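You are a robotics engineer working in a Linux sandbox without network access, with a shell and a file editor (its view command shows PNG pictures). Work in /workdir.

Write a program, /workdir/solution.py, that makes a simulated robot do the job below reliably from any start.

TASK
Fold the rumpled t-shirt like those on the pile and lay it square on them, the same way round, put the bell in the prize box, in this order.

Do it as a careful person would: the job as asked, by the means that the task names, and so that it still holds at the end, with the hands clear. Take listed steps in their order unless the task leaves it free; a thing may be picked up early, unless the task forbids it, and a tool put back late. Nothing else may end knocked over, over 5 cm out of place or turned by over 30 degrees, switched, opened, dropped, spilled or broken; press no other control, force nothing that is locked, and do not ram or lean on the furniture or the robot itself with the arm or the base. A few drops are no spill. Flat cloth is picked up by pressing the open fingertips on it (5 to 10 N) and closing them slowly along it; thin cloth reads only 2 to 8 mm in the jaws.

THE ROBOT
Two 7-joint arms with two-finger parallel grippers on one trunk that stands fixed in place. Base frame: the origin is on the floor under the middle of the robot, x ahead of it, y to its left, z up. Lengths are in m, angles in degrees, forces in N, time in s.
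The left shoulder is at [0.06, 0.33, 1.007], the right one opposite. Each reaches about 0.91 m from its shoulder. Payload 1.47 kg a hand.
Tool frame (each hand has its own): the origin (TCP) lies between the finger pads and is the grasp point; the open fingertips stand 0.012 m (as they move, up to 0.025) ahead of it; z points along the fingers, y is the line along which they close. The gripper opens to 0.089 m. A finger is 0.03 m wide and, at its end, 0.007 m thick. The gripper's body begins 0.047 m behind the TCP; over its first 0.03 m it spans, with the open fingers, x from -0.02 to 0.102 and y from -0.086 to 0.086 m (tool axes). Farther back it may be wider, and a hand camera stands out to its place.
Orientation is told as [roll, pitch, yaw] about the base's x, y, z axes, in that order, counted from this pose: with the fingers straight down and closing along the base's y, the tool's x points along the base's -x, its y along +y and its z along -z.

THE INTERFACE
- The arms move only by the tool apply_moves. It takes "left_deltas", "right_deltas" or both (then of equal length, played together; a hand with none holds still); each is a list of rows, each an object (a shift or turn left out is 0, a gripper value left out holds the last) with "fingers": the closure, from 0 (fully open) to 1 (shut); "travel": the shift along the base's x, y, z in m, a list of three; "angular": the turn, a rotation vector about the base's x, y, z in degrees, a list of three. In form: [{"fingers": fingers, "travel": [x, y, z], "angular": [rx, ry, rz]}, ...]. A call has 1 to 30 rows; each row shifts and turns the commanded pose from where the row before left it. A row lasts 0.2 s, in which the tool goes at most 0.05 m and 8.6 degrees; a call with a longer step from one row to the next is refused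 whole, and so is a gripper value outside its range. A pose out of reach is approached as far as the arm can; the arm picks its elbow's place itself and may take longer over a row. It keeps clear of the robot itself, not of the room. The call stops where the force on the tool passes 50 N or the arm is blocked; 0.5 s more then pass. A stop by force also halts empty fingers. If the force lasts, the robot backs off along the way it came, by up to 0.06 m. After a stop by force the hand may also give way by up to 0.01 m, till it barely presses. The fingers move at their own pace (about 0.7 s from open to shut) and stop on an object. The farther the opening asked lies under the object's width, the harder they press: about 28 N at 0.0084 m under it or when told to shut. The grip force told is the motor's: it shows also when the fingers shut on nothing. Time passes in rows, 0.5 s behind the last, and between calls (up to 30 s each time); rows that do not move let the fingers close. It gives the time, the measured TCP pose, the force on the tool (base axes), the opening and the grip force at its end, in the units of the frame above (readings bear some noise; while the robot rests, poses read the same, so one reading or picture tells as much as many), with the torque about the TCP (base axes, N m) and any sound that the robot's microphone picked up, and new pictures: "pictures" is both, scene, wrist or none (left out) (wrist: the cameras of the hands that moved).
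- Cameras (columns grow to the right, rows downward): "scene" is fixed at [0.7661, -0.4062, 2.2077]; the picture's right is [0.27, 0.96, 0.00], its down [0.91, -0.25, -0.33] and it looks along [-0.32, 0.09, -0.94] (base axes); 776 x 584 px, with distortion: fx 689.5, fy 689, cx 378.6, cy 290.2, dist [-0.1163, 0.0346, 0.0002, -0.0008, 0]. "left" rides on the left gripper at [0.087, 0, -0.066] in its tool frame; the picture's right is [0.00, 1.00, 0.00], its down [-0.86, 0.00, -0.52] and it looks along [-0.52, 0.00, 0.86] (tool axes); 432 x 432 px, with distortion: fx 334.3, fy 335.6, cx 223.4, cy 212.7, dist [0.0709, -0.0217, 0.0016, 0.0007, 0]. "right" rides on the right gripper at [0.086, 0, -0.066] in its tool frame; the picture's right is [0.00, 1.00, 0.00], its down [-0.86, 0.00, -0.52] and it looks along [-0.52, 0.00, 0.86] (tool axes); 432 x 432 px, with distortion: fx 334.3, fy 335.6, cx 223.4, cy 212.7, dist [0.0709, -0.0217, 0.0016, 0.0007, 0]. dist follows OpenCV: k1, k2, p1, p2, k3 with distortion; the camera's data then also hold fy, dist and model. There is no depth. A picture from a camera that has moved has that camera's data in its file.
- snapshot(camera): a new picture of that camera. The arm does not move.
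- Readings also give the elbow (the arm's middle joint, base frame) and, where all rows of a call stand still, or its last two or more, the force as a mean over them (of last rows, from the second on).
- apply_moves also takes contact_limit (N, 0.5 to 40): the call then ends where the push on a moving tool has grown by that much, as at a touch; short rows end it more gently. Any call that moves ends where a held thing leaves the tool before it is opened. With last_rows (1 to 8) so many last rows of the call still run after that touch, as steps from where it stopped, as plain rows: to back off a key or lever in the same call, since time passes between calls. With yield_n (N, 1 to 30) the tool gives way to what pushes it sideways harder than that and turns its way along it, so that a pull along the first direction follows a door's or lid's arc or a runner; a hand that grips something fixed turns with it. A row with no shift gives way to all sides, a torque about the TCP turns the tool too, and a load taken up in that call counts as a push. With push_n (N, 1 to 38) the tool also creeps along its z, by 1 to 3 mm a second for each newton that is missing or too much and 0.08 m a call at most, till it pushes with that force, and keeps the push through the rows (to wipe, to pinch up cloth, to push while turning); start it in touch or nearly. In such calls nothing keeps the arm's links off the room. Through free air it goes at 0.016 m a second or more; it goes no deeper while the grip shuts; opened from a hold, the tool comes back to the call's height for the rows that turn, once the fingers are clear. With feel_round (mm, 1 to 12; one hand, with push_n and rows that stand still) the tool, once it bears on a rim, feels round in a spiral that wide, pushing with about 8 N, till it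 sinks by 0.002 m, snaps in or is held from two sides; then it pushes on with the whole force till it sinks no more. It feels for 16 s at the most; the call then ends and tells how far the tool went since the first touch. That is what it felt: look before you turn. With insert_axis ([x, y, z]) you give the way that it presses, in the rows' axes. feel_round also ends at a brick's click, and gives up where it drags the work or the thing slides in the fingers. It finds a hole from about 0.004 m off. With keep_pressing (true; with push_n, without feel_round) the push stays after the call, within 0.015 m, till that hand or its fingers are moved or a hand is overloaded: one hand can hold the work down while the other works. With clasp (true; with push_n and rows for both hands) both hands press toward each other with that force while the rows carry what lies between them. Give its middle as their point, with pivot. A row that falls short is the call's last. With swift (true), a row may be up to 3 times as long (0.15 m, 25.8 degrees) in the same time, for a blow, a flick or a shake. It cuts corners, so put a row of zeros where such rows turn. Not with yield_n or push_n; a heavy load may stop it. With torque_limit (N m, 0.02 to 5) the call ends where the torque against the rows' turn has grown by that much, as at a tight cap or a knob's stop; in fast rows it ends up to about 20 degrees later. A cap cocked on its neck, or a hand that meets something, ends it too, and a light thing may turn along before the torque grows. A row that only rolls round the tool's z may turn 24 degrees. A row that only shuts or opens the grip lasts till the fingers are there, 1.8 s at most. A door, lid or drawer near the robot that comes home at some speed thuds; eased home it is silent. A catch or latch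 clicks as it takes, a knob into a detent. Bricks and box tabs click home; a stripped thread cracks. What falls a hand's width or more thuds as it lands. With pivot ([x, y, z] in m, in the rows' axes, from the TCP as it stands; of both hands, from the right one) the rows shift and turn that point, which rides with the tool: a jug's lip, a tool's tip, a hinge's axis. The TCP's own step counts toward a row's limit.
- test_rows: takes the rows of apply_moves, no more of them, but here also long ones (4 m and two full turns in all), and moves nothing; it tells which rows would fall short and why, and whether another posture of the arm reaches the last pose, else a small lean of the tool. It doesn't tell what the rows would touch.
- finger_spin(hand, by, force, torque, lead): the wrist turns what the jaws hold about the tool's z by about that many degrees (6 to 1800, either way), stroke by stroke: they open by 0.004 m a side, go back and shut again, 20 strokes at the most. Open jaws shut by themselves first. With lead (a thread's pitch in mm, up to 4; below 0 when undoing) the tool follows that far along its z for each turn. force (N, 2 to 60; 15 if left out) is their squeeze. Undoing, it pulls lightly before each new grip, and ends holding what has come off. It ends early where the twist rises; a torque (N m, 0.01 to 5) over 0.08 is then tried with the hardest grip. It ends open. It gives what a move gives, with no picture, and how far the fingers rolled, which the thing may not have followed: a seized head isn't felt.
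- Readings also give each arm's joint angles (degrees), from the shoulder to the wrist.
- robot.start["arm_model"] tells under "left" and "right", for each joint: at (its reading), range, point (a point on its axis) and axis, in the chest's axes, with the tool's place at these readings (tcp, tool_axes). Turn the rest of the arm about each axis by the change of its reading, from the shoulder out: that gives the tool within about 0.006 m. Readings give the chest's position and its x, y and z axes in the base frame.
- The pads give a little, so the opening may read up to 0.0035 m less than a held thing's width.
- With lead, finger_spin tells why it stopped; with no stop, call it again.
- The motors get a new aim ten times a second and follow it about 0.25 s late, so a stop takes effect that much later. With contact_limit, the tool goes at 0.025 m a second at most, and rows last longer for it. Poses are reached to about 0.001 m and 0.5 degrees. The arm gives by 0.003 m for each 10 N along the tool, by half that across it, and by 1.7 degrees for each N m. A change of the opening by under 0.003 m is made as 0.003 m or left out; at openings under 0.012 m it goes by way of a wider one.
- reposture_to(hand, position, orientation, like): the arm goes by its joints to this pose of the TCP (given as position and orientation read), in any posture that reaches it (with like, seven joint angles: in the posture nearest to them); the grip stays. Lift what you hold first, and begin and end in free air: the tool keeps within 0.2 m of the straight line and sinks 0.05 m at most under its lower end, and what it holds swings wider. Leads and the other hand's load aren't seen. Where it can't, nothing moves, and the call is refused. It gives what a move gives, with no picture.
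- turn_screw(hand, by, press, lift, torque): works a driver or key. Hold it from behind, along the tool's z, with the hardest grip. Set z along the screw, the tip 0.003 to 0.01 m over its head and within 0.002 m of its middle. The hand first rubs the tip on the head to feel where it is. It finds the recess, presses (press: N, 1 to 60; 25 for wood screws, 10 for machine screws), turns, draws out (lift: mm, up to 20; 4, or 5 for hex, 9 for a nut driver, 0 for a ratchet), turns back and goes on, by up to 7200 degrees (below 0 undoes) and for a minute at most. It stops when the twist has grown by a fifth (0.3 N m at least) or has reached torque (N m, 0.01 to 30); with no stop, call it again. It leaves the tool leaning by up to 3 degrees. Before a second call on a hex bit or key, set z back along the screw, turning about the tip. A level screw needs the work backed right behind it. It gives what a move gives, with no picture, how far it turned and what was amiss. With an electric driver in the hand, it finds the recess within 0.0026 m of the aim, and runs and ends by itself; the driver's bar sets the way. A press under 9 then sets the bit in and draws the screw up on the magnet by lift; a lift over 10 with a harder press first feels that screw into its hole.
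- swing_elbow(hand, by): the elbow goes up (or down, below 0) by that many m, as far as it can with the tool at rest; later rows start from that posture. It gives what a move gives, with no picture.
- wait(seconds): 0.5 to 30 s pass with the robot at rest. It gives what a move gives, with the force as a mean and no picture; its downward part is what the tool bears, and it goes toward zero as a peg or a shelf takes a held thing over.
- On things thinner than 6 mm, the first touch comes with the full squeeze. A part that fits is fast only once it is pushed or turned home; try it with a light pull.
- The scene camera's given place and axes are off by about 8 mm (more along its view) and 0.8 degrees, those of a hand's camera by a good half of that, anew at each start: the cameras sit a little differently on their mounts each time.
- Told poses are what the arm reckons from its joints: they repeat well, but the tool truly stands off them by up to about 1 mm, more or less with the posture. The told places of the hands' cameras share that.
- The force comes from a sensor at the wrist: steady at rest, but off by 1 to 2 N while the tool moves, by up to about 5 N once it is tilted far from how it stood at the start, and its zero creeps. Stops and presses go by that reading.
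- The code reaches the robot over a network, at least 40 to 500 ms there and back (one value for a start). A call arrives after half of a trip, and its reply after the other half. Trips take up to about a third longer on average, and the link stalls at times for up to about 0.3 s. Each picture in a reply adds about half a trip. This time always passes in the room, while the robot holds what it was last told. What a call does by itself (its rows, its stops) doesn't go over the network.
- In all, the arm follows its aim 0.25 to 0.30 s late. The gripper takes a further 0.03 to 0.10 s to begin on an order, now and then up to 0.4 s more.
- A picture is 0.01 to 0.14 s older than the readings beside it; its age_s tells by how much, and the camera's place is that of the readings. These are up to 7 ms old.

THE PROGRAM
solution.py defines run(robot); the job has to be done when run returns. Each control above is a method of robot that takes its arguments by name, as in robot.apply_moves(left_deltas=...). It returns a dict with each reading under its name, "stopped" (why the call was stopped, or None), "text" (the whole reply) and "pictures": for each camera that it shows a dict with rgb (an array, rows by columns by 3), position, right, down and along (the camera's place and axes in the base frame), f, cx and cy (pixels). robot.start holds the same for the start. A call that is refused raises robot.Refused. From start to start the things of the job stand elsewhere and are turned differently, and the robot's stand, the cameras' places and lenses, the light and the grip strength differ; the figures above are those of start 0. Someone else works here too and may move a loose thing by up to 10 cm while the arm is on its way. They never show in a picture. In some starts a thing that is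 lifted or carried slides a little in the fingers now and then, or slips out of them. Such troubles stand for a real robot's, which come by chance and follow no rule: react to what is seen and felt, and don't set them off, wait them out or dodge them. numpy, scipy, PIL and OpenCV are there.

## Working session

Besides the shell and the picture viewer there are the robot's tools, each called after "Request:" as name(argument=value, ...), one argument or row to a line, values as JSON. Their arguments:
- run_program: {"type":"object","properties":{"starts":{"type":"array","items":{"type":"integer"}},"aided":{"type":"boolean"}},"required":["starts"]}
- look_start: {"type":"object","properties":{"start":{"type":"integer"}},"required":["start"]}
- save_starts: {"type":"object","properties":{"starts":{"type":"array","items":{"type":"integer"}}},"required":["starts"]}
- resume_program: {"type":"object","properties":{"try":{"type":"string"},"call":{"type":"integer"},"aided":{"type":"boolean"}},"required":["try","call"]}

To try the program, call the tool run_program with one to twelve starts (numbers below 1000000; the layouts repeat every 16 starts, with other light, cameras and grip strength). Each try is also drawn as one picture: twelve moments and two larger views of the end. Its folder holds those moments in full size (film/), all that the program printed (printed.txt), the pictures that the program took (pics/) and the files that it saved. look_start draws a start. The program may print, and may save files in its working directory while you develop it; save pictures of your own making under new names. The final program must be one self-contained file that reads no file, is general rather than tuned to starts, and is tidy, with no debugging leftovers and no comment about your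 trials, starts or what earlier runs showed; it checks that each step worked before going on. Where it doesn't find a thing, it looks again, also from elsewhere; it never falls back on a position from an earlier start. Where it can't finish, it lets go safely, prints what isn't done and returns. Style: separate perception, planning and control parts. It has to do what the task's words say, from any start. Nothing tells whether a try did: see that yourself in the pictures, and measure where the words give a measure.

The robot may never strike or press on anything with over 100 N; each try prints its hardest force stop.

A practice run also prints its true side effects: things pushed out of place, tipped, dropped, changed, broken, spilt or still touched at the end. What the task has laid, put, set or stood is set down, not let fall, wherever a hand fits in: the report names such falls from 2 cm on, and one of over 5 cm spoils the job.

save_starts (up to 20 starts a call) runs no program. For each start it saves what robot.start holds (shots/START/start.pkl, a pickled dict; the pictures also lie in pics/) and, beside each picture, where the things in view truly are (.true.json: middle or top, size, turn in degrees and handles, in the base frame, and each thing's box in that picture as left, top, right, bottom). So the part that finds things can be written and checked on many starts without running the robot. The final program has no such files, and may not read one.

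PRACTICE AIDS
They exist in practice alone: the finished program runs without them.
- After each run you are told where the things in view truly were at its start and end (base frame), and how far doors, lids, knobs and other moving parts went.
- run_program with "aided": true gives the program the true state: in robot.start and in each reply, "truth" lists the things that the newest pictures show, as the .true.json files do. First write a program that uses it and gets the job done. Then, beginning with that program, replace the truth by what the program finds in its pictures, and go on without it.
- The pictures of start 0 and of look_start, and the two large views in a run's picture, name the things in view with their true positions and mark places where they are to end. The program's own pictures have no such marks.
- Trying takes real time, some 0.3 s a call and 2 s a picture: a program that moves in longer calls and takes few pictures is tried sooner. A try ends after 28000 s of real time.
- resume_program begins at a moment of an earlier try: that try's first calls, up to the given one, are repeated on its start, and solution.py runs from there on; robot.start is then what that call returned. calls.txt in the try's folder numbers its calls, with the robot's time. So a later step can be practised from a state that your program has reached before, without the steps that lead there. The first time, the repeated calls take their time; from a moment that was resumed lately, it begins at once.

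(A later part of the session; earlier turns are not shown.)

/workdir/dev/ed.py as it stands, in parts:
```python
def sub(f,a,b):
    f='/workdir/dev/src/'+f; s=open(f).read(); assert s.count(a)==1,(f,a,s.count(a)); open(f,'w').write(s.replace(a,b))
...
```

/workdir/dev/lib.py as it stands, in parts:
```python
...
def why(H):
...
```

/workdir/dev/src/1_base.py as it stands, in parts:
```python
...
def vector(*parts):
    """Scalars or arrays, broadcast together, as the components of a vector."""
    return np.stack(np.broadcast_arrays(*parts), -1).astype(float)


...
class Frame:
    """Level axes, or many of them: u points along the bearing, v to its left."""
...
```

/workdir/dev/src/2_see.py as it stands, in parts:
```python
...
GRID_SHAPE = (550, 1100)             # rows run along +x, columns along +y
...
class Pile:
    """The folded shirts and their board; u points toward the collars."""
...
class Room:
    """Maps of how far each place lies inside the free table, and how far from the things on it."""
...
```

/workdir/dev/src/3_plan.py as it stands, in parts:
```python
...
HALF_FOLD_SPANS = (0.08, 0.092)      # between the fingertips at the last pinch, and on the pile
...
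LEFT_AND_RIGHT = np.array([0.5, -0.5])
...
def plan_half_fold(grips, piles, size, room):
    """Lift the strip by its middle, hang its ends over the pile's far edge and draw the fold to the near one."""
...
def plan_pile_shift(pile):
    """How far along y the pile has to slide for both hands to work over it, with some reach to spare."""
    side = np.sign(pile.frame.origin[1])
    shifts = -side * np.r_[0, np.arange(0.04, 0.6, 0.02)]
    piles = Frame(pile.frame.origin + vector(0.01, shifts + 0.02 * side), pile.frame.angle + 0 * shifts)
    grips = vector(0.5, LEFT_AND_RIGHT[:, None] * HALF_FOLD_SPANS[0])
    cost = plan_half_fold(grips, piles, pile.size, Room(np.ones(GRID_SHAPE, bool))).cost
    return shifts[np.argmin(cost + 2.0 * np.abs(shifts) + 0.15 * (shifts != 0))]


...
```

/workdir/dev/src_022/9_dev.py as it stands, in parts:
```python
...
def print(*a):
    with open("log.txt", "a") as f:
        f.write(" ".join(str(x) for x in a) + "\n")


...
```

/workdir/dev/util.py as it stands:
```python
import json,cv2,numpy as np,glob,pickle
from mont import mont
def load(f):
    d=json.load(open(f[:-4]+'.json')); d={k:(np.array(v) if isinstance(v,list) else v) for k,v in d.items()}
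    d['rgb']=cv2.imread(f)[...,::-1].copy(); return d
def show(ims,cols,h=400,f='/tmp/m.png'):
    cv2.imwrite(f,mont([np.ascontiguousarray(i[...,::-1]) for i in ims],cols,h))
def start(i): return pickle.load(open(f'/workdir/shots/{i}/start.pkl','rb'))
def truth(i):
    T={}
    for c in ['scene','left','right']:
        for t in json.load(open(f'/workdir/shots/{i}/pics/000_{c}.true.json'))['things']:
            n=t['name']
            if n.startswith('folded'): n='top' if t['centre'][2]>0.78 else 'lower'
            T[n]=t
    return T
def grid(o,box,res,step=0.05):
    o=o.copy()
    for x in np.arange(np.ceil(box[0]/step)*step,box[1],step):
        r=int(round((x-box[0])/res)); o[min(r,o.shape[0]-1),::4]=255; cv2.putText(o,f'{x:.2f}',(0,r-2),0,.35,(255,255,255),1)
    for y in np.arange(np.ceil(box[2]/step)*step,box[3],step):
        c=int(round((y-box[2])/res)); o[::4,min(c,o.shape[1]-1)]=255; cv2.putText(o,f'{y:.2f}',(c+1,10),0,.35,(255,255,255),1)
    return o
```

```bash
cd /workdir/dev && cat src/5_task.py src/9_dev.py
```

```text
# ----------------------------------------------------------------------------
# The job
# ----------------------------------------------------------------------------

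LOOKOUTS = np.array([(0.55, -0.3), (0.5, -0.7), (0.6, 0.15), (0.6, 0.6), (0.3, -0.1), (0.3, -0.6)])
AWKWARD = 14.0                       # cost of a fold at which the shirt is spread out anew instead
HOME_TOLERANCE = 0.015
MOST_SHIRT_STEPS = 45
MOST_SHIRT_STEPS = 16  # DEV
MOST_BELL_TRIES = 6


class Awkward(Exception):
    """The shirt lies where the hands cannot take the next step."""


def within_reach(hold):
    if hold.cost > AWKWARD:
        raise Awkward
    return hold


class Job:
    """Looks, chooses a step, has it carried out, and looks again."""

    def __init__(self, robot):
        self.arms = Arms(robot)
        self.camera_errors = {hand: np.zeros(2) for hand in HANDS}
        self.clear = np.zeros(GRID_SHAPE, bool)
        self.pile = self.pile_home = self.shirt_place = self.released = None
        self.done = []

    def view(self, camera, z):
        """A new picture of a camera; it also renews the map of where the table is clear."""
        view = TopView(self.arms.picture(camera), z, camera in HANDS, self.camera_errors.get(camera, (0, 0)))
        clear = view.table()
        for mask in view.garments():
            clear |= grown(mask, 0.012)
        renewed = view.seen if camera in HANDS or not self.clear.any() else False
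        self.clear = np.where(renewed, clear, self.clear)
        return view

    def look(self, place, z=TABLE_Z + 0.008, height=0.6, turn=0.0, hand=None):
        hand = hand or nearer_hand(place)
        self.arms.make_way(hand)
        self.arms.travel({hand: look_pose(hand, place, height, turn)}, FULL_OPENING)
        return self.view(hand, z)

    def search(self, name, spot, z):
        """What spot finds in the scene camera's picture, or else from one lookout after another."""
        self.arms.park()
        found = spot(self.view("scene", z))
        for place in LOOKOUTS:
            if found is None:
                found = spot(self.look(place, z))
        if found is None:
            raise Trouble(f"the {name} is nowhere to be seen")
        return found

    def calibrate(self, hand, place):
        views = [self.look(place, turn=turn, hand=hand) for turn in (40 * SIDE[hand], -40 * SIDE[hand])]
        self.camera_errors[hand] += camera_error(views, place)

    def survey(self):
        place = self.search("pile", spot_pile, TABLE_Z + 0.02)
        hand = nearer_hand(place)
        self.calibrate(hand, place)
        self.pile = find_pile(self.view(hand, TABLE_Z), place)
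        self.pile_home = self.pile.board.origin
        self.shirt_place = self.search("t-shirt", lambda view: spot_shirt(view, self.pile), TABLE_Z + 0.02)
        self.calibrate(HANDS[hand == "left"], self.shirt_place)
        print("   pile", self.pile)  # DEV
        return True

    def room(self):
        return Room(~opened(~self.clear | self.pile.board_mask(), 0.007))

    def look_at_shirt(self):
        """The shirt on the table, or None if it is on the pile."""
        for height in (0.64, 0.7):
            view = self.look(self.shirt_place, height=height)
            if loose_garment(view, self.pile) is None:
                if self.done[-1:] in (["stack"], ["off the pile"]):
                    return None
                view = self.look(self.search("t-shirt", lambda v: spot_shirt(v, self.pile), view.z), height=height)
            mask = loose_garment(view, self.pile)
            if mask is None:
                raise Trouble("the t-shirt is not where it seemed to be")
            shirt = Shirt(view, mask)
            self.shirt_place = shirt.middle
            if shirt.whole:
                break
        return shirt

    def look_at_pile(self, shift=0.0):
        place = self.pile.frame.origin + (0, shift)
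        found = find_pile(self.look(place), place)
        self.pile = replace(self.pile, frame=found.frame, board=found.board)
        print("   pile", self.pile)  # DEV

    def carry_out(self, step, hold, opening, **options):
        if len(hold.tracks) == 1:
            self.arms.make_way(*hold.tracks)
        else:
            self.arms.park()
        print("   hold", step, round(float(hold.cost), 2), {h: np.round(t[[0, -3, -1]], 2).tolist() for h, t in hold.tracks.items()})  # DEV
        self.done.append(step)
        tracks = np.array(list(hold.tracks.values()))[..., :2]
        self.released = tracks[:, -1]
        lift_and_lay(self.arms, hold, opening, **options)
        self.shirt_place = tracks[:, [-3, -1, -1]].mean(axis=(0, 1))

    def hang_by_one_end(self, shirt):
        """Start afresh. The end that is taken is laid toward the right, where the right hand gets it."""
        if shirt.lies_flat():
            tip = shirt.right_sleeve_tip()
        elif self.done:
            tip = shirt.farthest_from([*self.released, self.pile.frame.origin])
        else:
            tip = shirt.loose_end()
        grip = shirt.bite(shirt.bite(tip, 0.045), 0.025)
        self.carry_out("by one end", plan_by_one_end(grip, self.room()), 0.06, pace=BRISK)

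    def spread(self, step, shirt):
        if step == "by the hem":
            hold = plan_by_hem(shirt, self.room())
        else:
            tips = shirt.corners(2) if step == "by two ends" else shirt.sleeve_tips()
            hold = plan_by_two_ends(shirt, tips, self.room())
        self.carry_out(step, within_reach(hold), 0.04, taut=True, pace=BRISK)

    def fold_first_side(self, shirt):
        holds = [plan_first_crease(shirt, side, self.pile, self.room()) for side in (1, -1)]
        print("   first side", {s: (d["site"].angle, np.round(d["costs"], 1).tolist()) for s, d in DEBUG.items()})  # DEV
        self.carry_out("first side", within_reach(min(holds, key=lambda hold: hold.cost)), 2 * PLEAT)

    def fold_second_side(self, shirt):
        points = second_crease_grips(shirt)
        out = heading(bearing(points[1] - points[0]) - 90 * shirt.folded[0])
        hold = cheapest(plan_second_crease(points[::order, None], out[None], self.room()) for order in (1, -1))
        self.carry_out("second side", within_reach(hold), 2 * PLEAT, draw=-PLEAT * out)

    def slide_pile(self, shift):
        before = self.pile.board.origin
        self.arms.make_way(nearer_hand(before))
        slide_board(self.arms, self.pile, shift)
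        self.look_at_pile(shift)
        if abs(self.pile.board.origin[1] - before[1] - shift) > 0.025:
            raise Trouble("the pile's board did not slide as far as it was pushed")

    def slide_pile_home(self):
        """Returns whether the pile's board stands where it was found."""
        if self.pile and abs(self.pile_home[1] - self.pile.board.origin[1]) > HOME_TOLERANCE:
            self.slide_pile(self.pile_home[1] - self.pile.board.origin[1])
            return abs(self.pile_home[1] - self.pile.board.origin[1]) <= HOME_TOLERANCE
        return True

    def fold_onto_pile(self, shirt):
        """Returns whether the shirt then lies square on the pile."""
        self.look_at_pile()
        shift = plan_pile_shift(self.pile)
        if shift:
            self.slide_pile(shift)
            shirt = self.look_at_shirt()
            if shirt is None or not shirt.is_even_strip():
                raise Trouble("the t-shirt no longer lies as it did")
        piles = Frame(self.pile.frame.origin[None], np.array([self.pile.frame.angle]))
        hold = plan_half_fold(half_fold_grips(shirt)[:, None], piles, self.pile.size, self.room())[0]
        self.carry_out("stack", within_reach(hold), 0.05, pace=GENTLE)
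        return lies_square(self.look(self.pile.frame.origin, PILE_Z + 0.012), self.pile)

    def advance_shirt(self):
        """Take the next step with the shirt; returns whether it is stacked."""
        shirt = self.look_at_shirt()
        if shirt is None:
            view = self.look(self.pile.frame.origin)
            hold = plan_off_pile(view, self.pile, self.room(), self.done.count("off the pile"))
            self.carry_out("off the pile", hold, 0.06)
            return False
        step = next_step(shirt, self.done)
        print("STEP", step, "match", round(shirt.match, 3), shirt.folded, shirt.face_up, shirt.whole, shirt.frame.origin.round(3), round(shirt.frame.angle), length(shirt.corners(3) - np.roll(shirt.corners(3), 1, 0)).round(3))  # DEV
        try:
            if step == "stack":
                return self.fold_onto_pile(shirt) or True  # DEV
                return self.fold_onto_pile(shirt)
            if step == "by one end":
                self.hang_by_one_end(shirt)
                return False
            self.slide_pile_home()
            if step == "second side":
                self.fold_second_side(shirt)
            elif step == "first side":
                self.fold_first_side(shirt)
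            else:
                self.spread(step, shirt)
        except Awkward:
            print("AWKWARD")  # DEV
            self.hang_by_one_end(shirt)
        return False

    def look_down(self, hand, pose, z):
        """The view from an upright hand some way above a pose."""
        self.arms.make_way(hand)
        self.arms.travel({hand: pose}, FULL_OPENING)
        return self.view(hand, z)

    def aim_at_bell(self, hand, bell, table):
        """The grasp for the bell, from two looks on the way to it."""
        grasp = make_pose(at_height(bell, BELL_Z), outward(hand, bell))
        for _ in range(2):
            view = self.look_down(hand, grasp, BELL_Z)
            bell = find_bell(view, table)
            if bell is None:
                raise Trouble("the bell is not where it was")
            grasp = plan_bell_grasp(hand, view, bell)
            print("   bell", grasp.round(3))  # DEV
        return grasp

    def box_bell(self):
        """Returns whether the bell is seen in the box afterwards."""
        table = grown(hull_of(opened(self.clear, 0.03)), 0.03)
        place = self.search("prize box", find_box, RIM_Z)[0].origin
        hand = nearer_hand(place)
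        facing = outward(hand, place)
        over_box = make_pose(at_height(place + 0.06 * heading(facing), RIM_Z + 0.2), facing)
        view = self.look_down(hand, over_box, RIM_Z)
        box = find_box(view)
        if box is None:
            raise Trouble("the prize box is not where it seemed to be")
        inside = cell_mask(box[0].to_world(rectangle(box[1] - 0.03)))
        if find_bell(view.at(BELL_Z), inside) is not None:
            return True
        bell = self.search("bell", lambda other: find_bell(other, table), BELL_Z)
        hang = pick_up(self.arms, hand, self.aim_at_bell(hand, bell, table))
        set_down(self.arms, hand, plan_box_place(hand, view, box), hang)
        return find_bell(self.look_down(hand, over_box, BELL_Z), inside) is not None

    def keep_at(self, step, most):
        """Repeat a step until it reports success; returns whether it did."""
        for _ in range(most):
            try:
                if step():
                    return True
            except Trouble as trouble:
                print(f"Trying again: {trouble}.")
                let_go(self.arms)
        return False


def run(robot):
    job = Job(robot)
    if not (job.keep_at(job.survey, 3) and job.keep_at(job.advance_shirt, MOST_SHIRT_STEPS)):
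        print("Not done: the t-shirt does not lie folded on the pile.")
    if not job.keep_at(job.slide_pile_home, 4):
        print("Not done: the pile's board is not back in its place.")
    if not job.keep_at(job.box_bell, MOST_BELL_TRIES):
        print("Not done: the bell is not in the prize box.")
    let_go(job.arms)
    job.arms.picture("scene")  # DEV


# ---- development only: logging wrapper
import time as _time, traceback as _tb, pickle as _pk, builtins as _bi


def print(*a):
    with open("log.txt", "a") as f:
        f.write(" ".join(str(x) for x in a) + "\n")


class _Logged:
    def __init__(self, robot):
        self._r, self.start, self.Refused, self.n = robot, robot.start, robot.Refused, 0
        self.truth = {}

    def __getattr__(self, name):
        def f(**kw):
            t = _time.time(); self.n += 1
            try:
                r = getattr(self._r, name)(**kw)
            except self.Refused as e:
                print(f"  [{self.n}] {name} REFUSED {e}"); raise
            who = ">".join(fr.name for fr in _tb.extract_stack()[-7:-1] if fr.name not in ("call", "play", "f", "run", "_run", "<module>"))
            if "left_position" in r and name != "snapshot":
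                A = Arms(self); A.readings = r
                hs = [h for h in HANDS if h + "_deltas" in kw or kw.get("hand") == h] or HANDS
                print(f"  [{self.n}] {who} t={r['time_s']:.0f} rt={_time.time()-t:.0f}", *[f"| {h[0]} {np.round(A.pose(h)[:3],3).tolist()} {np.round(A.pose(h)[3:]).astype(int).tolist()} w={r[h+'_width']*1000:.1f} F={np.round(r[h+'_force'],1).tolist()} q={np.round(r[h+'_joint angles']).astype(int).tolist()}".replace(", ", ",") for h in hs], r.get("stopped") or "")
            else:
                print(f"  [{self.n}] {name} {kw.get('camera','')}")
            for l in r["text"].split("\n"):
                if l and not l.startswith(("time_s", "left_", "right_", "chest", "stopped", "left joints", "right joints", "pictures", "taken", "every row")):
                    print("      >>", l[:260])
            for t in r.get("truth") or []:
                self.truth[t["name"]] = t
                if t["name"] == "yellow t-shirt" and name == "snapshot":
                    print("      TRUTH", {k: v for k, v in t.items() if k not in ("name", "box", "centre")})
            return r
        return f


_run = run


def run(robot):
    t = _time.time()
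    try:
        _run(_Logged(robot))
    except Exception:
        print(_tb.format_exc()); _bi.print(_tb.format_exc()[-600:])
    print("END real", round(_time.time() - t))
```

```bash
cd /workdir/dev && cat plantest.py lib.py ed.py fake.py
```

```text
exec(open('/workdir/dev/lib.py').read())
import time,copy
LAY={0:(.554,-.728,2),1:(.6,-.35,0),2:(.607,-.656,1),3:(.548,-.402,3),4:(.554,-.111,6),5:(.545,-.489,4),6:(.555,-.64,2),7:(.656,-.419,-1),8:(.6,-.55,0),9:(.555,-.314,5),10:(.647,-.306,3),11:(.547,-.365,4),12:(.601,-.248,0),13:(.646,-.409,4),14:(.651,-.323,3),15:(.604,-.245,1)}
def fmt(H): return ' | '.join(h[0]+' '+' '.join(f'({t[k,0]:.2f},{t[k,1]:.2f};{t[k,3]:.0f},{t[k,4]:.0f},{t[k,5]:.0f})' for k in (0,len(t)-3,-1)) for h,t in sorted(H.tracks.items()))+f' c={H.cost:.2f}'
v=TopView(load('/workdir/runs/006_start3/pics/052_left.png'),TABLE_Z+.008); S=Shirt(v,v.garments()[0]); S0=S.frame
ims=[]; ALL={}
for i in map(int,sys.argv[2:] or LAY):
    x,y,a=LAY[i]; xf=x-.335
    B=Frame(np.array([x,y]),a); P=Pile(Frame(B.origin-[.006,.003],a),np.array([.238,.212]),B,np.array([.255,.243]),np.zeros(2))
    free=cell_mask(np.array([(xf,-1.1),(xf,y+.92),(xf+.8,y+.92),(xf+.8,-1.1)]))&~cell_mask(B.to_world(rectangle(P.board_size)))&~cell_mask(np.array([(xf,y-.1),(xf,y+.24),(xf+.17,y+.2),(xf+.17,y-.1)]))
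    room=Room(free); t=time.time()
    def put(fr):
        T=copy.copy(S); T.frame=fr; T.points=fr.to_world(S.local); T.ink=fr.to_world(S0.to_local(S.ink)); T.hem=fr.to_world(S0.to_local(S.hem)); return T
    def ends(H): return H.tracks['left'][-1,:2],H.tracks['right'][-1,:2]
    def crease(T):
        [plan_first_crease(T,sd,P,room) for sd in (1,-1)]; sd=min((1,-1),key=lambda k:DEBUG[k]['total']); DEBUG.update(DEBUG[sd])
        return f"th{wrap(T.frame.angle):.0f} sd{sd} {DEBUG['total']:.1f} ->{wrap(DEBUG['site'].angle):.0f} {np.round(DEBUG['costs'],1)}"
    H1=plan_by_one_end(np.array([x+.13,y+.75]),room); tr,=H1.tracks.values(); e=tr[-1,:2]; d=unit(e-tr[-2,:2])
    class Z: bite=staticmethod(lambda p,s:p)
    H2=plan_by_two_ends(Z,[e,e-.45*d],room); l,r=ends(H2); F=Frame((l+r)/2,bearing(r-l)+90)
    T=put(Frame(F.to_world((-.35,0)),F.angle)); T.ink=T.ink[:0] if "d" in sys.argv[1] else T.ink
    H3=plan_by_hem(T,room); l,r=ends(H3); T=put(Frame((l+r)/2,bearing(r-l)+90*np.sign(T.frame.to_local(H3.tracks['left'][0,:2])[1])*(1 if len(T.ink) else -1))); t1=time.time()-t
    out=crease(T); HS=[H1,H2,H3]
    if 'u' in sys.argv[1]:
        T=put(Frame(F.to_world((-.35,0)),F.angle)); H3=plan_by_hem(T,room); l,r=ends(H3); T=put(Frame((l+r)/2,bearing(r-l)+90)); out+=f' || {H3.cost:.1f} '+crease(T)
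    print(i,LAY[i][:2],'slid',DEBUG['slid'][1].round(2),f'dir{bearing(d):.0f},{F.angle:.0f}',np.array([H.cost for H in HS]).round(1),out,round(t1),round(time.time()-t))
    ALL[i]=[H.tracks for H in (*HS,*DEBUG['holds'])]
    if 'v' in sys.argv[1]:
        for H in (HS[2],*DEBUG['holds']): print(why(H))
    im=np.dstack([free*np.uint8(70)]*3)
    for H,c in ((H1,(255,0,0)),(H2,(0,255,0)),(H3,(90,90,255))):
        for tr in H.tracks.values(): poly(im,tr[2:],c,False); dot(im,tr[-1],c)
    poly(im,DEBUG['site'].to_world(rectangle((.48,.19))+[.24,0]),(255,255,0)); poly(im,B.to_world(rectangle(P.board_size))+DEBUG['slid'],(255,255,255))
    ims.append(label(crop(im,(.62,0),.7)[130:-90],str(i)))
pickle.dump(ALL,open('/tmp/holds.pkl','wb'))
show(ims,4,260)
import glob,sys,os
sys.path.insert(0,'/workdir/dev')
for _f in sorted(glob.glob('/workdir/dev/src/[1-5]_*.py')): exec(compile(open(_f).read(),_f,'exec'))
from util import *
def pics(d,cam): return sorted(f for f in glob.glob(f'{d}/pics/*_{cam}.png') if '/000_' not in f)
def img(v): return np.clip(v.rgb*110*v.seen[...,None],0,255).astype(np.uint8)
def px(xy): return tuple(int(round(a)) for a in ((np.asarray(xy)[:2]-GRID_ORIGIN)/CELL)[::-1])
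def crop(im,c,h):
    x,y=px(c); n=int(h/CELL); im=np.pad(im,((n,n),(n,n),(0,0))); return im[y:y+2*n,x:x+2*n][::-1,::-1].copy()
def outline(im,m,col):
    cv2.drawContours(im,cv2.findContours(m.astype(np.uint8),cv2.RETR_LIST,cv2.CHAIN_APPROX_NONE)[0],-1,col,1); return im
def poly(im,p,col,closed=True): cv2.polylines(im,[np.array([px(q) for q in p])],closed,col,1); return im
def dot(im,p,col,r=2): cv2.circle(im,px(p),r,col,-1 if r<4 else 1); return im
def label(im,t): cv2.putText(im,t,(2,10),0,.35,(255,255,255),1); return im
np.set_printoptions(precision=3,suppress=True,linewidth=170)
import re
def steps(run):
    """(start, picture file, step name) for every decision of a run"""
    for d in sorted(glob.glob(f'/workdir/runs/{run}_*'),key=lambda d:int(d.split('start')[1])):
        P=[f for f in sorted(glob.glob(d+'/pics/*.png'),key=lambda f:int(os.path.basename(f).split('_')[0])) if '/000_' not in f]; k=-1
        for l in open(d+'/log.txt'):
            if '] snapshot' in l: k+=1
            if l.startswith('STEP'): yield int(d.split('start')[1]),P[k],l
def shirt_of(f,l):
    v=TopView(load(f),TABLE_Z+.008); o=np.array(re.search(r'\[ *(\S+) +(\S+) *\] (\S+)',l).groups(),float); c=Frame(o[:2],o[2]).to_world((.24,0))
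    return v,Shirt(v,min(v.garments(),key=lambda m:length(cell_places(m).mean(0)-c)))
def why(H):
    out=''
    for h,t in sorted(H.tracks.items()):
        out+=f"      {h[0]} "+' '.join(f'({p[0]:.2f},{p[1]:.2f};{p[3]-outward(h,p):.0f},{p[4]:.0f},{p[5]:.0f})' for p in t[[0,min(4,len(t)-3),-1]])
    if len(H.tracks)==2:
        R=np.array([0.038,0.038,0.05,0.065,0.07,0.07,0.07,0.08,0.07,0.075]); a,b=(arm_balls(h,H.tracks[h]) for h in HANDS)
        g=length(a[:,:,None]-b[:,None])-R[:,None]-R
        out+='  gaps '+' '.join(f'{x.min()*1000:.0f}:{x.argmin()//10}{x.argmin()%10}' for x in g)
    return out+f' c={H.cost:.1f}'
def sub(f,a,b):
    f='/workdir/dev/src/'+f; s=open(f).read(); assert s.count(a)==1,(f,a,s.count(a)); open(f,'w').write(s.replace(a,b))
def between(f,a,b,new):
    f='/workdir/dev/src/'+f; s=open(f).read(); i=s.index(a); j=s.index(b,i) if b else len(s); open(f,'w').write(s[:i]+new+s[j:])
B,S,P,C,T='1_base.py','2_see.py','3_plan.py','4_ctrl.py','5_task.py'
# kinematic stand-in robot that shows a fixed top view; catches Python errors before a real run
exec(open('/workdir/dev/lib.py').read())
def texture(f,z=TABLE_Z+.008):
    v=TopView(load(f'/workdir/runs/{f}.png'),z); return img(v),grown(v.garments()[0],.004)
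base=TopView(load(pics('/workdir/runs/013_start19','scene')[0]),TABLE_Z+.02,False); BG=img(base); BG[~base.seen]=(90,110,95); BG[:,480:780][70:420]=(90,110,95)
STATES=[texture(f) for f in ['013_start19/pics/007_left','004_start3/pics/016_right','004_start3/pics/031_left','005_start3/pics/052_left','006_start3/pics/052_left','007_start3/pics/072_left','008_start3/pics/084_left']]
class Fake:
    class Refused(Exception): pass
    def __init__(s):
        s.start=start(3); s.r=dict(s.start); s.k=0; s.cams=s.start['pictures']; s.t=0
    def apply_moves(s,**kw):
        r=dict(s.r,stopped=None)
        for h in HANDS:
            rows=kw.get(h+'_deltas')
            if not rows: continue
            assert len(rows)<=30; json.dumps(rows); n=len(rows)
            p=np.array(r[h+'_position']); R=Rotation.from_euler('xyz',r[h+'_orientation'],degrees=True)
            for w in rows:
                k=3 if kw.get('swift') else 1
                assert length(np.array(w.get('travel',[0,0,0])))<=.05*k and length(np.array(w.get('angular',[0,0,0])))<=8.6*k
                p=p+w.get('travel',0); R=Rotation.from_rotvec(w.get('angular',[0,0,0]),degrees=True)*R
                if 'fingers' in w: r[h+'_width']=max(.003 if s.k<7 else .043,(1-w['fingers'])*.0887)
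            r[h+'_position']=p.tolist(); r[h+'_orientation']=R.as_euler('xyz',degrees=True).tolist(); r[h+'_gripper_force']=20
            r[h+'_joint angles']=[0]*6+[SIDE[h]*wrap(bearing(R.as_matrix()[:,1])+90-outward(h,p))]
        s.t+=n*.2+.8
        if kw.get('push_n'): s.k+=1
        s.r=r; return r
    def snapshot(s,camera):
        p=dict(s.cams[camera])
        if camera!='scene':
            R=Rotation.from_euler('xyz',s.r[camera+'_orientation'],degrees=True).as_matrix()*[-1,1,-1]
            p.update(position=s.r[camera+'_position']+R@[.087,0,-.066],right=R@[0,1,0],down=R@[-.857,0,-.515],along=R@[-.515,0,.857])
        T=BG.copy()
        if s.k<7: im,m=STATES[s.k]; T[m]=im[m]
        H,W=p['rgb'].shape[:2]; g=np.stack(np.meshgrid(np.arange(W),np.arange(H)),-1).astype(float)
        n=cv2.undistortPoints(g.reshape(-1,1,2),np.array([[p['f'],0,p['cx']],[0,p['fy'],p['cy']],[0,0,1]]),np.array(p['dist'],float)).reshape(-1,2)
        d=np.c_[n,np.ones(len(n))]@np.array([p['right'],p['down'],p['along']]); w=p['position']+d*((.76-p['position'][2])/d[:,2:])
        p['rgb']=cv2.remap(T,((w[:,:2]-GRID_ORIGIN)/CELL)[:,::-1].reshape(H,W,2).astype(np.float32),None,cv2.INTER_LINEAR)
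        return {'pictures':{camera:p}}
MOST_BELL_TRIES=1; MOST_SHIRT_STEPS=9
F=Fake(); run(F); print('sim time',F.t); A=Arms(F); A.readings=F.r; let_go(A)
```

```bash
cd /workdir/dev && time python3 plantest.py v 2
```

```text
2 (0.607, -0.656) slid 0.58 dir-90,0 [0.2 0.  2.1] th0 sd1 22.2 ->0 [ 4.4 15.1  0.4  2.3] 11 18
      l (0.36,0.08;-36,0,0) (0.84,0.13;-75,12,52) (0.32,0.14;-53,0,0)      r (0.43,-0.21;85,0,0) (0.84,-0.17;78,9,-50) (0.32,-0.18;60,-0,0)  gaps 97:11 97:11 97:11 126:11 135:11 124:11 124:11 c=2.1
      l (0.74,0.08;26,4,0) (0.74,-0.14;35,35,-25) (0.74,0.24;8,4,-0)      r (0.34,0.04;-47,0,0) (0.29,-0.14;-40,0,0) (0.29,0.24;-68,0,0)  gaps 49:73 54:73 89:62 97:51 110:51 -1:73 -13:83 c=22.2
      l (0.29,0.06;50,0,0) (0.28,0.22;28,-0,0) (0.28,0.08;49,-0,0)      r (0.74,0.06;-30,20,0) (0.75,0.22;-39,40,25) (0.75,0.08;-31,24,3)  gaps 68:36 134:15 100:36 86:36 c=0.4
      l (0.51,0.20;106,-22,0) (0.75,-0.03;118,-27,-52) (0.49,-0.03;131,-27,-40)      r (0.51,0.12;45,22,0) (0.76,-0.12;74,27,-52) (0.49,-0.13;66,27,-40)  gaps 25:01 42:01 46:01 50:01 54:01 54:01 54:01 54:01 54:01 c=2.3
real	0m19.209s
user	0m18.716s
sys	0m0.659s
```

```bash
cd /workdir/dev && cat > /tmp/t1.py <<'E'
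exec(open('/workdir/dev/lib.py').read())
x,y,a=.607,-.656,1
B=Frame(np.array([x,y]),a); pile=Pile(Frame(B.origin-[.006,.003],a),np.array([.238,.212]),B,np.array([.255,.243]),np.zeros(2))
side=-1
shifts = -side * np.r_[0, np.arange(0.04, 0.6, 0.02)]
piles = Frame(pile.frame.origin + vector(0.01, shifts + 0.02 * side), pile.frame.angle + 0 * shifts)
grips = vector(0.5, LEFT_AND_RIGHT[:, None] * HALF_FOLD_SPANS[0])
room=Room(np.ones(GRID_SHAPE, bool))
print(room.for_hands.min(),room.for_hands.max())
H = plan_half_fold(grips, piles, pile.size, room)
for i in range(12,len(shifts)): print(round(shifts[i],2),why(H[i]))
E
python3 /tmp/t1.py; diff <(sed -n '/^def orient_hand/,/^def plan_hold/p' src_022/3_plan.py) <(sed -n '/^def orient_hand/,/^def plan_hold/p' src/3_plan.py); sed -n '/^def plan_half_fold/,/^def plan_pile_shift/p' src_022/3_plan.py;  sed -n '/^def arm_balls/,/^@data/p' src_022/3_plan.py
```

```text
6.805647e+35 6.805647e+35
0.26       l (0.50,0.04;-57,22,0) (0.76,-0.37;-44,46,94) (0.50,-0.37;-31,27,40)      r (0.50,-0.04;-123,-22,0) (0.77,-0.46;-78,-27,52) (0.50,-0.47;-72,-27,40)  gaps 25:10 42:10 46:10 51:10 103:10 104:10 112:10 54:10 54:10 c=53.1
0.28       l (0.50,0.04;-57,22,0) (0.76,-0.35;-45,45,94) (0.50,-0.35;-32,27,40)      r (0.50,-0.04;-123,-22,0) (0.77,-0.44;-80,-27,52) (0.50,-0.45;-74,-27,40)  gaps 25:10 42:10 46:10 50:10 102:10 102:10 68:10 54:10 54:10 c=53.1
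0.3       l (0.50,0.04;-57,22,0) (0.76,-0.33;-46,44,94) (0.50,-0.33;-33,27,40)      r (0.50,-0.04;-123,-22,0) (0.77,-0.42;-82,-27,52) (0.50,-0.43;-77,-27,40)  gaps 25:10 42:10 46:10 50:10 101:10 101:10 57:10 54:10 54:10 c=53.1
0.32       l (0.50,0.04;123,-22,0) (0.76,-0.31;133,-43,-94) (0.50,-0.31;146,-27,-40)      r (0.50,-0.04;-123,-22,0) (0.77,-0.40;-83,-27,52) (0.50,-0.41;-79,-27,40)  gaps 71:00 86:00 90:00 94:00 126:00 126:00 98:00 98:00 98:00 c=53.0
0.34       l (0.50,0.04;123,-22,0) (0.76,-0.29;132,-42,-94) (0.50,-0.29;146,-27,-40)      r (0.50,-0.04;-123,-22,0) (0.77,-0.38;-85,-27,52) (0.50,-0.39;-82,-27,40)  gaps 71:00 86:00 90:00 94:00 125:00 125:00 98:00 98:00 98:00 c=52.8
0.36       l (0.50,0.04;123,-22,0) (0.76,-0.27;131,-41,-94) (0.50,-0.27;145,-27,-40)      r (0.50,-0.04;-123,-22,0) (0.77,-0.36;-86,-27,52) (0.50,-0.37;-84,-27,40)  gaps 71:00 86:00 90:00 94:00 124:00 112:00 98:00 98:00 98:00 c=52.7
0.38       l (0.50,0.04;123,-22,0) (0.76,-0.25;130,-36,-71) (0.50,-0.25;144,-27,-40)      r (0.50,-0.04;-123,-22,0) (0.77,-0.34;-88,-27,52) (0.50,-0.35;-87,-27,40)  gaps 71:00 86:00 90:00 94:00 111:00 102:00 98:00 98:00 98:00 c=1.7
0.4       l (0.50,0.04;123,-22,0) (0.76,-0.23;130,-30,-59) (0.50,-0.23;143,-27,-40)      r (0.50,-0.04;-123,-22,0) (0.77,-0.32;-90,-27,52) (0.50,-0.33;-89,-27,40)  gaps 71:00 86:00 90:00 94:00 102:00 98:00 98:00 98:00 98:00 c=1.5
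0.42       l (0.50,0.04;123,-22,0) (0.76,-0.21;128,-27,-53) (0.50,-0.21;142,-27,-40)      r (0.50,-0.04;-123,-22,0) (0.77,-0.30;-91,-27,52) (0.50,-0.31;-92,-27,40)  gaps 71:00 86:00 90:00 94:00 98:00 98:00 98:00 98:00 98:00 c=1.4
0.44       l (0.50,0.04;123,-22,0) (0.76,-0.19;127,-27,-52) (0.50,-0.19;141,-27,-40)      r (0.50,-0.04;-123,-22,0) (0.77,-0.28;-93,-27,52) (0.50,-0.29;-95,-27,40)  gaps 71:00 86:00 90:00 94:00 98:00 98:00 98:00 98:00 98:00 c=1.3
0.46       l (0.50,0.04;123,-22,0) (0.76,-0.17;126,-27,-52) (0.50,-0.17;140,-27,-40)      r (0.50,-0.04;-123,-22,0) (0.77,-0.26;-94,-27,52) (0.50,-0.27;-97,-27,40)  gaps 71:00 86:00 90:00 94:00 98:00 98:00 98:00 98:00 98:00 c=1.2
0.48       l (0.50,0.04;123,-22,0) (0.76,-0.15;125,-27,-52) (0.50,-0.15;139,-27,-40)      r (0.50,-0.04;-123,-22,0) (0.77,-0.24;-96,-27,52) (0.50,-0.25;-100,-27,40)  gaps 71:00 86:00 90:00 94:00 98:00 98:00 98:00 98:00 98:00 c=1.1
0.5       l (0.50,0.04;123,-22,0) (0.76,-0.13;124,-27,-52) (0.50,-0.13;137,-27,-40)      r (0.50,-0.04;-123,-22,0) (0.77,-0.22;-98,-27,52) (0.50,-0.23;-102,-27,40)  gaps 71:00 86:00 90:00 94:00 98:00 98:00 98:00 98:00 98:00 c=1.0
0.52       l (0.50,0.04;123,-22,0) (0.76,-0.11;123,-27,-52) (0.50,-0.11;136,-27,-40)      r (0.50,-0.04;-123,-22,0) (0.77,-0.20;-99,-27,52) (0.50,-0.21;-104,-27,40)  gaps 71:00 86:00 90:00 94:00 98:00 98:00 98:00 98:00 98:00 c=0.9
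0.54       l (0.50,0.04;123,-22,0) (0.76,-0.09;122,-27,-52) (0.50,-0.09;135,-27,-40)      r (0.50,-0.04;-123,-22,0) (0.77,-0.18;-101,-27,52) (0.50,-0.19;-107,-27,40)  gaps 71:00 86:00 90:00 94:00 98:00 98:00 98:00 98:00 98:00 c=0.9
0.56       l (0.50,0.04;123,-22,0) (0.76,-0.07;121,-27,-52) (0.50,-0.07;133,-27,-40)      r (0.50,-0.04;-123,-22,0) (0.77,-0.16;-102,-27,52) (0.50,-0.17;-109,-27,40)  gaps 71:00 86:00 90:00 94:00 98:00 98:00 98:00 98:00 98:00 c=0.8
0.58       l (0.50,0.04;123,-22,0) (0.76,-0.05;119,-27,-52) (0.50,-0.05;132,-27,-40)      r (0.50,-0.04;-123,-22,0) (0.77,-0.14;-104,-27,52) (0.50,-0.15;-111,-27,40)  gaps 71:00 86:00 90:00 94:00 98:00 98:00 98:00 98:00 98:00 c=0.7
1,2c1,2
< def orient_hand(hand, tips, facing, lean, roll, splay):
<     """A hand's poses along tracks of its tips, and what they cost. After the pinch it leans on by the splay."""
---
> def orient_hand(hand, tips, facing, style, along, room):
>     """A hand's poses along tracks of its tips, and what they cost."""
5c5,6
<     wanted = make_pose(tips, facing, lean, roll)
---
>     inward = along * SIDE[hand]
>     wanted = make_pose(tips, facing, inward * style.lean, np.multiply(style.trail, along))
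9c10,11
<     wanted[..., 4] = pinch[..., 4] + splay
---
>     if style.splay is not None:
>         wanted[..., 4] = pinch[..., 4] + inward * style.splay
12,13c14,16
<     camera = carried[:, -1, :3] + tool_axes(carried[:, -1]) @ CAMERA_IN_HAND
<     camera_low = np.maximum(TABLE_Z + 0.065 - camera[:, 2], 0) / 0.002
---
>     end, end_axes = carried[:, -1], tool_axes(carried[:, -1])
>     camera_low = np.maximum(TABLE_Z + 0.065 - end[:, 2] - end_axes[:, 2] @ CAMERA_IN_HAND, 0) / 0.002
>     wrist_low = np.maximum(TABLE_Z + 0.19 - end[:, 2] + end_axes[:, 2, 2] * WRIST_BEHIND, 0) / 0.005
15,16c18,20
<     cost = ((pinch_tilt[:, 0] / 45) ** 2 + (tilt.max(axis=-1) / 70) ** 2 + (tilt[:, -1] / 35) ** 2
<             + (wound / FACING_RANGE) ** 12 + 2.0 * barely_reached + camera_low + near_trunk)
---
>     cost = ((pinch_tilt[:, 0] / style.leeway) ** 2 + (tilt.max(axis=-1) / 70) ** 2 + (tilt[:, -1] / 35) ** 2
>             + (wound / FACING_RANGE) ** 12 + 2.0 * barely_reached + camera_low + wrist_low + near_trunk
>             + grazing(room, pinch[:, 0]) + grazing(room, end))
20c24
< def plan_hold(tips, twists=(0, 180), close=False, trail=0.0, extra=0.0):
---
> def plan_hold(tips, style, room, extra=0.0, hands=HANDS):
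def plan_half_fold(grips, piles, size):
    """Lift the strip by its middle, hang its ends over the pile's far edge and draw the fold to the near one."""
    far = size[0] - 0.012
    ends = vector(size[0] / 2 - far, np.array([0.5, -0.5]) * (length(grips[0] - grips[1]).mean() + SPREAD))
    landing = np.array([(far + 0.035, 0.26), (far + 0.02, 0.215), (far - 0.08, 0.185), (0.045, 0.048), (0.0, 0.02)])
    tracks = laying_tracks(grips, piles.to_world(ends[:, None]), -heading(piles.angle), landing + (0, PILE_Z),
                           rise=STRAIGHT_RISE)
    return plan_hold(dict(zip(HANDS, tracks)), close=True, trail=[0, 0, 20, 38, 52, 50, 45, 40, 40])


def plan_pile_shift(pile):
def arm_balls(hand, poses):
    """The centres of balls that stand for the hand, its camera, the wrist and the arm."""
    in_hand = np.array([(0, 0, -0.09), (0.06, 0, -0.1), (0, 0, -0.18), (0, 0, -WRIST_BEHIND)])
    axes = tool_axes(poses)
    balls = poses[..., None, :3] + in_hand @ np.swapaxes(axes, -1, -2)
    back, fingers = SHOULDER[hand] - balls[..., -1, :], axes[..., 2]
    wrist = balls[..., -1, :] + WRIST_ASIDE * unit(back - fingers * np.sum(back * fingers, -1, keepdims=True))
    rise = np.sqrt(np.maximum(0.325 ** 2 - length(wrist - SHOULDER[hand]) ** 2 / 4, 0))
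    elbow = (wrist + SHOULDER[hand]) / 2 + vector(0, 0, rise)
    forearm, upper_arm = np.linspace(wrist, elbow, 4, axis=-2), (elbow + SHOULDER[hand])[..., None, :] / 2
    return np.concatenate([balls, forearm, upper_arm], axis=-2).astype(np.float32)


def crowding(left_balls, right_balls):
    """The cost of the two arms coming close to each other."""
    radii = np.array([0.038, 0.038, 0.05, 0.065, 0.07, 0.07, 0.07, 0.08, 0.07], np.float32)
    gaps = length(left_balls[..., :, None, :] - right_balls[..., None, :, :]) - radii[:, None] - radii
    return (np.maximum(0.045 - gaps.min(axis=(-1, -2)), 0) / 0.015) ** 2


@dataclass
```

```bash
cd /workdir/dev && python3 - <<'E'
exec(open('ed.py').read())
sub(P,"cost + 2.0 * np.abs(shifts) + 0.15 * (shifts != 0)","cost + 10.0 * np.abs(shifts) + 0.3 * (shifts != 0)")
E
(python3 plantest.py v 0 1 2 3 4 5 6 7 > /tmp/a.txt & python3 plantest.py v 8 9 10 11 12 13 14 15 > /tmp/b.txt; wait); cat /tmp/a.txt /tmp/b.txt | grep -v '^      '
```

```text
0 (0.554, -0.728) slid 0.4 dir-90,0 [0.5 0.2 1.6] th0 sd1 3.1 ->0 [0.1 0.6 0.1 2.4] 11 18
1 (0.6, -0.35) slid 0.08 dir-90,0 [0.5 0.2 1.5] th-60 sd-1 4.0 ->-70 [0.1 0.6 0.  3.3] 11 18
2 (0.607, -0.656) slid 0.38 dir-90,0 [0.2 0.  2.1] th0 sd1 3.9 ->10 [1.1 1.  0.3 1.5] 11 18
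3 (0.548, -0.402) slid 0.06 dir-90,0 [0.3 0.1 1.2] th-60 sd-1 3.2 ->0 [0.  0.8 0.  2.3] 11 17
4 (0.554, -0.111) slid 0.0 dir-30,0 [1.8 2.3 1.7] th-45 sd-1 158.2 ->-70 [  3.4 132.7   0.   22.2] 11 17
5 (0.545, -0.489) slid 0.14 dir-90,0 [0.1 0.  1.2] th-60 sd-1 4.4 ->0 [0.  0.6 0.1 3.7] 9 16
6 (0.555, -0.64) slid 0.32 dir-90,0 [0.1 0.  1.5] th0 sd1 2.7 ->10 [0.1 0.6 0.  2. ] 10 16
7 (0.656, -0.419) slid 0.22 dir-90,0 [0.4 0.1 2.8] th0 sd1 10.8 ->90 [0.5 5.7 0.  4.6] 11 18
8 (0.6, -0.55) slid 0.28 dir-90,0 [0.1 0.  1.8] th-75 sd1 4.2 ->-20 [0.1 0.9 0.2 3. ] 12 19
9 (0.555, -0.314) slid 0.0 dir-90,0 [0.6 0.2 1.2] th-45 sd-1 5.5 ->-70 [0.1 0.4 0.  5. ] 11 18
10 (0.647, -0.306) slid 0.08 dir-75,0 [0.8 0.4 2.5] th-60 sd-1 7.6 ->-70 [3.7 0.8 0.  3.1] 11 19
11 (0.547, -0.365) slid 0.04 dir-90,0 [0.4 0.1 1.1] th-60 sd-1 4.8 ->-10 [1.1 0.9 0.1 2.7] 11 18
12 (0.601, -0.248) slid 0.0 dir-90,0 [1.1 0.5 1.6] th-45 sd-1 6.6 ->-70 [0.2 1.2 2.  3.2] 10 17
13 (0.646, -0.409) slid 0.18 dir-90,0 [0.4 0.1 2.8] th-60 sd-1 9.1 ->-70 [1.2 0.7 0.  7.2] 10 17
14 (0.651, -0.323) slid 0.1 dir-75,0 [0.8 0.4 2.6] th-60 sd-1 6.3 ->-70 [2.4 0.8 0.  3.1] 11 16
15 (0.604, -0.245) slid 0.0 dir-90,0 [1.1 0.5 1.7] th-45 sd-1 6.8 ->-70 [0.3 1.2 2.  3.2] 9 14
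```

```bash
cd /workdir/dev && cat /tmp/a.txt /tmp/b.txt | grep -A4 -E '^(4|7|13|9) ' | cut -c1-260; python3 plantest.py q 4 7 13 9 >/dev/null
```

```text
4 (0.554, -0.111) slid 0.0 dir-30,0 [1.8 2.3 1.7] th-45 sd-1 158.2 ->-70 [  3.4 132.7   0.   22.2] 11 17
      l (0.40,0.44;86,0,0) (0.89,0.18;55,30,-56) (0.52,0.56;18,-0,0)      r (0.47,0.15;54,0,0) (0.68,-0.03;19,30,-11) (0.30,0.34;-25,0,0)  gaps 157:01 157:01 169:21 154:41 129:31 60:83 45:83 c=1.7
      l (0.39,0.35;-47,0,0) (0.66,0.59;-94,-1,11) (0.31,0.47;-99,0,-0)      r (0.66,0.08;-79,28,0) (0.81,0.17;-104,-3,75) (0.46,0.04;-113,28,0)  gaps 120:33 145:33 200:13 265:63 317:73 187:43 185:43 c=158.2
      l (0.47,0.53;85,0,0) (0.33,0.48;80,0,-0) (0.45,0.53;83,0,0)      r (0.63,0.10;73,6,0) (0.49,0.04;69,6,0) (0.61,0.09;73,6,0)  gaps 318:21 337:41 342:21 342:21 c=0.0
      l (0.50,0.30;24,-22,0) (0.70,-0.05;127,-27,-52) (0.44,-0.08;143,-27,-40)      r (0.42,0.27;-39,22,0) (0.71,-0.14;80,27,-52) (0.45,-0.17;74,27,-40)  gaps 25:01 -23:73 46:01 50:01 54:01 54:01 54:01 54:01 54:01 c=22.2
--
7 (0.656, -0.419) slid 0.22 dir-90,0 [0.4 0.1 2.8] th0 sd1 10.8 ->90 [0.5 5.7 0.  4.6] 11 18
      l (0.40,0.16;-49,0,0) (0.88,0.21;-81,7,58) (0.35,0.22;-70,0,0)      r (0.47,-0.13;77,0,0) (0.88,-0.09;74,15,-66) (0.35,-0.10;52,0,0)  gaps 97:11 97:11 103:11 129:11 138:11 124:11 124:11 c=2.8
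      l (0.78,0.16;19,8,0) (0.74,0.40;84,9,-14) (0.36,0.40;78,8,-0)      r (0.38,0.12;-49,0,0) (0.74,-0.05;68,9,-22) (0.36,-0.05;47,0,0)  gaps 10:73 64:63 163:53 228:41 285:41 275:43 275:43 c=10.8
      l (0.54,0.40;82,0,0) (0.38,0.41;77,0,0) (0.52,0.41;80,0,-0)      r (0.54,-0.05;60,0,0) (0.38,-0.06;50,0,-0) (0.52,-0.06;60,-0,0)  gaps 308:21 322:43 330:43 331:43 c=0.0
      l (0.40,0.17;25,22,0) (0.80,-0.16;-58,28,54) (0.54,-0.15;-46,27,40)      r (0.48,0.17;-50,-16,0) (0.80,-0.25;-97,-21,52) (0.54,-0.25;-101,-21,40)  gaps 15:10 20:10 37:10 41:10 46:10 45:10 45:10 45:10 45:10 c=4.6
--
9 (0.555, -0.314) slid 0.0 dir-90,0 [0.6 0.2 1.2] th-45 sd-1 5.5 ->-70 [0.1 0.4 0.  5. ] 11 18
      l (0.40,0.24;119,0,0) (0.85,0.06;64,22,-56) (0.48,0.44;30,0,-0)      r (0.47,-0.05;69,0,0) (0.64,-0.15;28,17,-9) (0.26,0.22;-25,-0,-0)  gaps 157:01 157:01 157:01 159:21 143:21 97:83 79:83 c=1.2
      l (0.35,0.23;-25,0,0) (0.68,0.41;-78,1,6) (0.33,0.29;-61,-0,-0)      r (0.62,-0.04;-72,0,0) (0.83,-0.01;-93,-2,46) (0.48,-0.14;-95,-0,0)  gaps 224:34 243:34 265:12 293:12 323:10 308:12 308:12 c=5.5
      l (0.49,0.35;-72,0,0) (0.35,0.30;-65,0,0) (0.47,0.35;-73,-0,-0)      r (0.65,-0.08;87,0,0) (0.51,-0.14;87,0,0) (0.63,-0.09;88,0,0)  gaps 252:11 272:11 277:11 277:11 c=0.0
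      l (0.52,0.12;45,-22,0) (0.70,-0.26;138,-27,-52) (0.44,-0.28;153,-27,-40)      r (0.44,0.09;-28,22,0) (0.71,-0.35;97,27,-52) (0.45,-0.37;101,27,-40)  gaps 25:01 42:01 46:01 50:01 54:01 54:01 54:01 54:01 54:01 c=5.0
--
13 (0.646, -0.409) slid 0.18 dir-90,0 [0.4 0.1 2.8] th-60 sd-1 9.1 ->-70 [1.2 0.7 0.  7.2] 10 17
      l (0.38,0.18;70,0,0) (0.88,0.00;-8,75,32) (0.63,0.47;-44,-0,-0)      r (0.45,-0.11;74,0,0) (0.62,-0.14;12,17,-4) (0.35,0.31;-36,-0,-0)  gaps 157:01 157:01 157:01 144:21 118:11 33:63 35:63 c=2.8
      l (0.44,0.29;-54,0,0) (0.70,0.47;-83,1,11) (0.35,0.35;-73,-0,-0)      r (0.63,-0.03;93,0,0) (0.85,0.05;84,5,-59) (0.50,-0.08;80,0,-0)  gaps 180:11 194:11 217:11 245:11 273:11 252:11 252:11 c=9.1
      l (0.51,0.41;-79,0,0) (0.37,0.36;-76,-0,-0) (0.49,0.41;-81,-0,-0)      r (0.67,-0.02;83,0,0) (0.53,-0.08;82,-0,0) (0.65,-0.03;83,0,0)  gaps 252:11 272:11 277:11 277:11 c=0.0
      l (0.54,0.18;38,-22,0) (0.79,-0.18;129,-28,-53) (0.53,-0.19;142,-27,-40)      r (0.46,0.15;-30,22,0) (0.80,-0.27;89,27,-52) (0.54,-0.29;89,27,-40)  gaps 25:01 38:73 46:01 50:01 55:01 54:01 54:01 54:01 54:01 c=7.2
```

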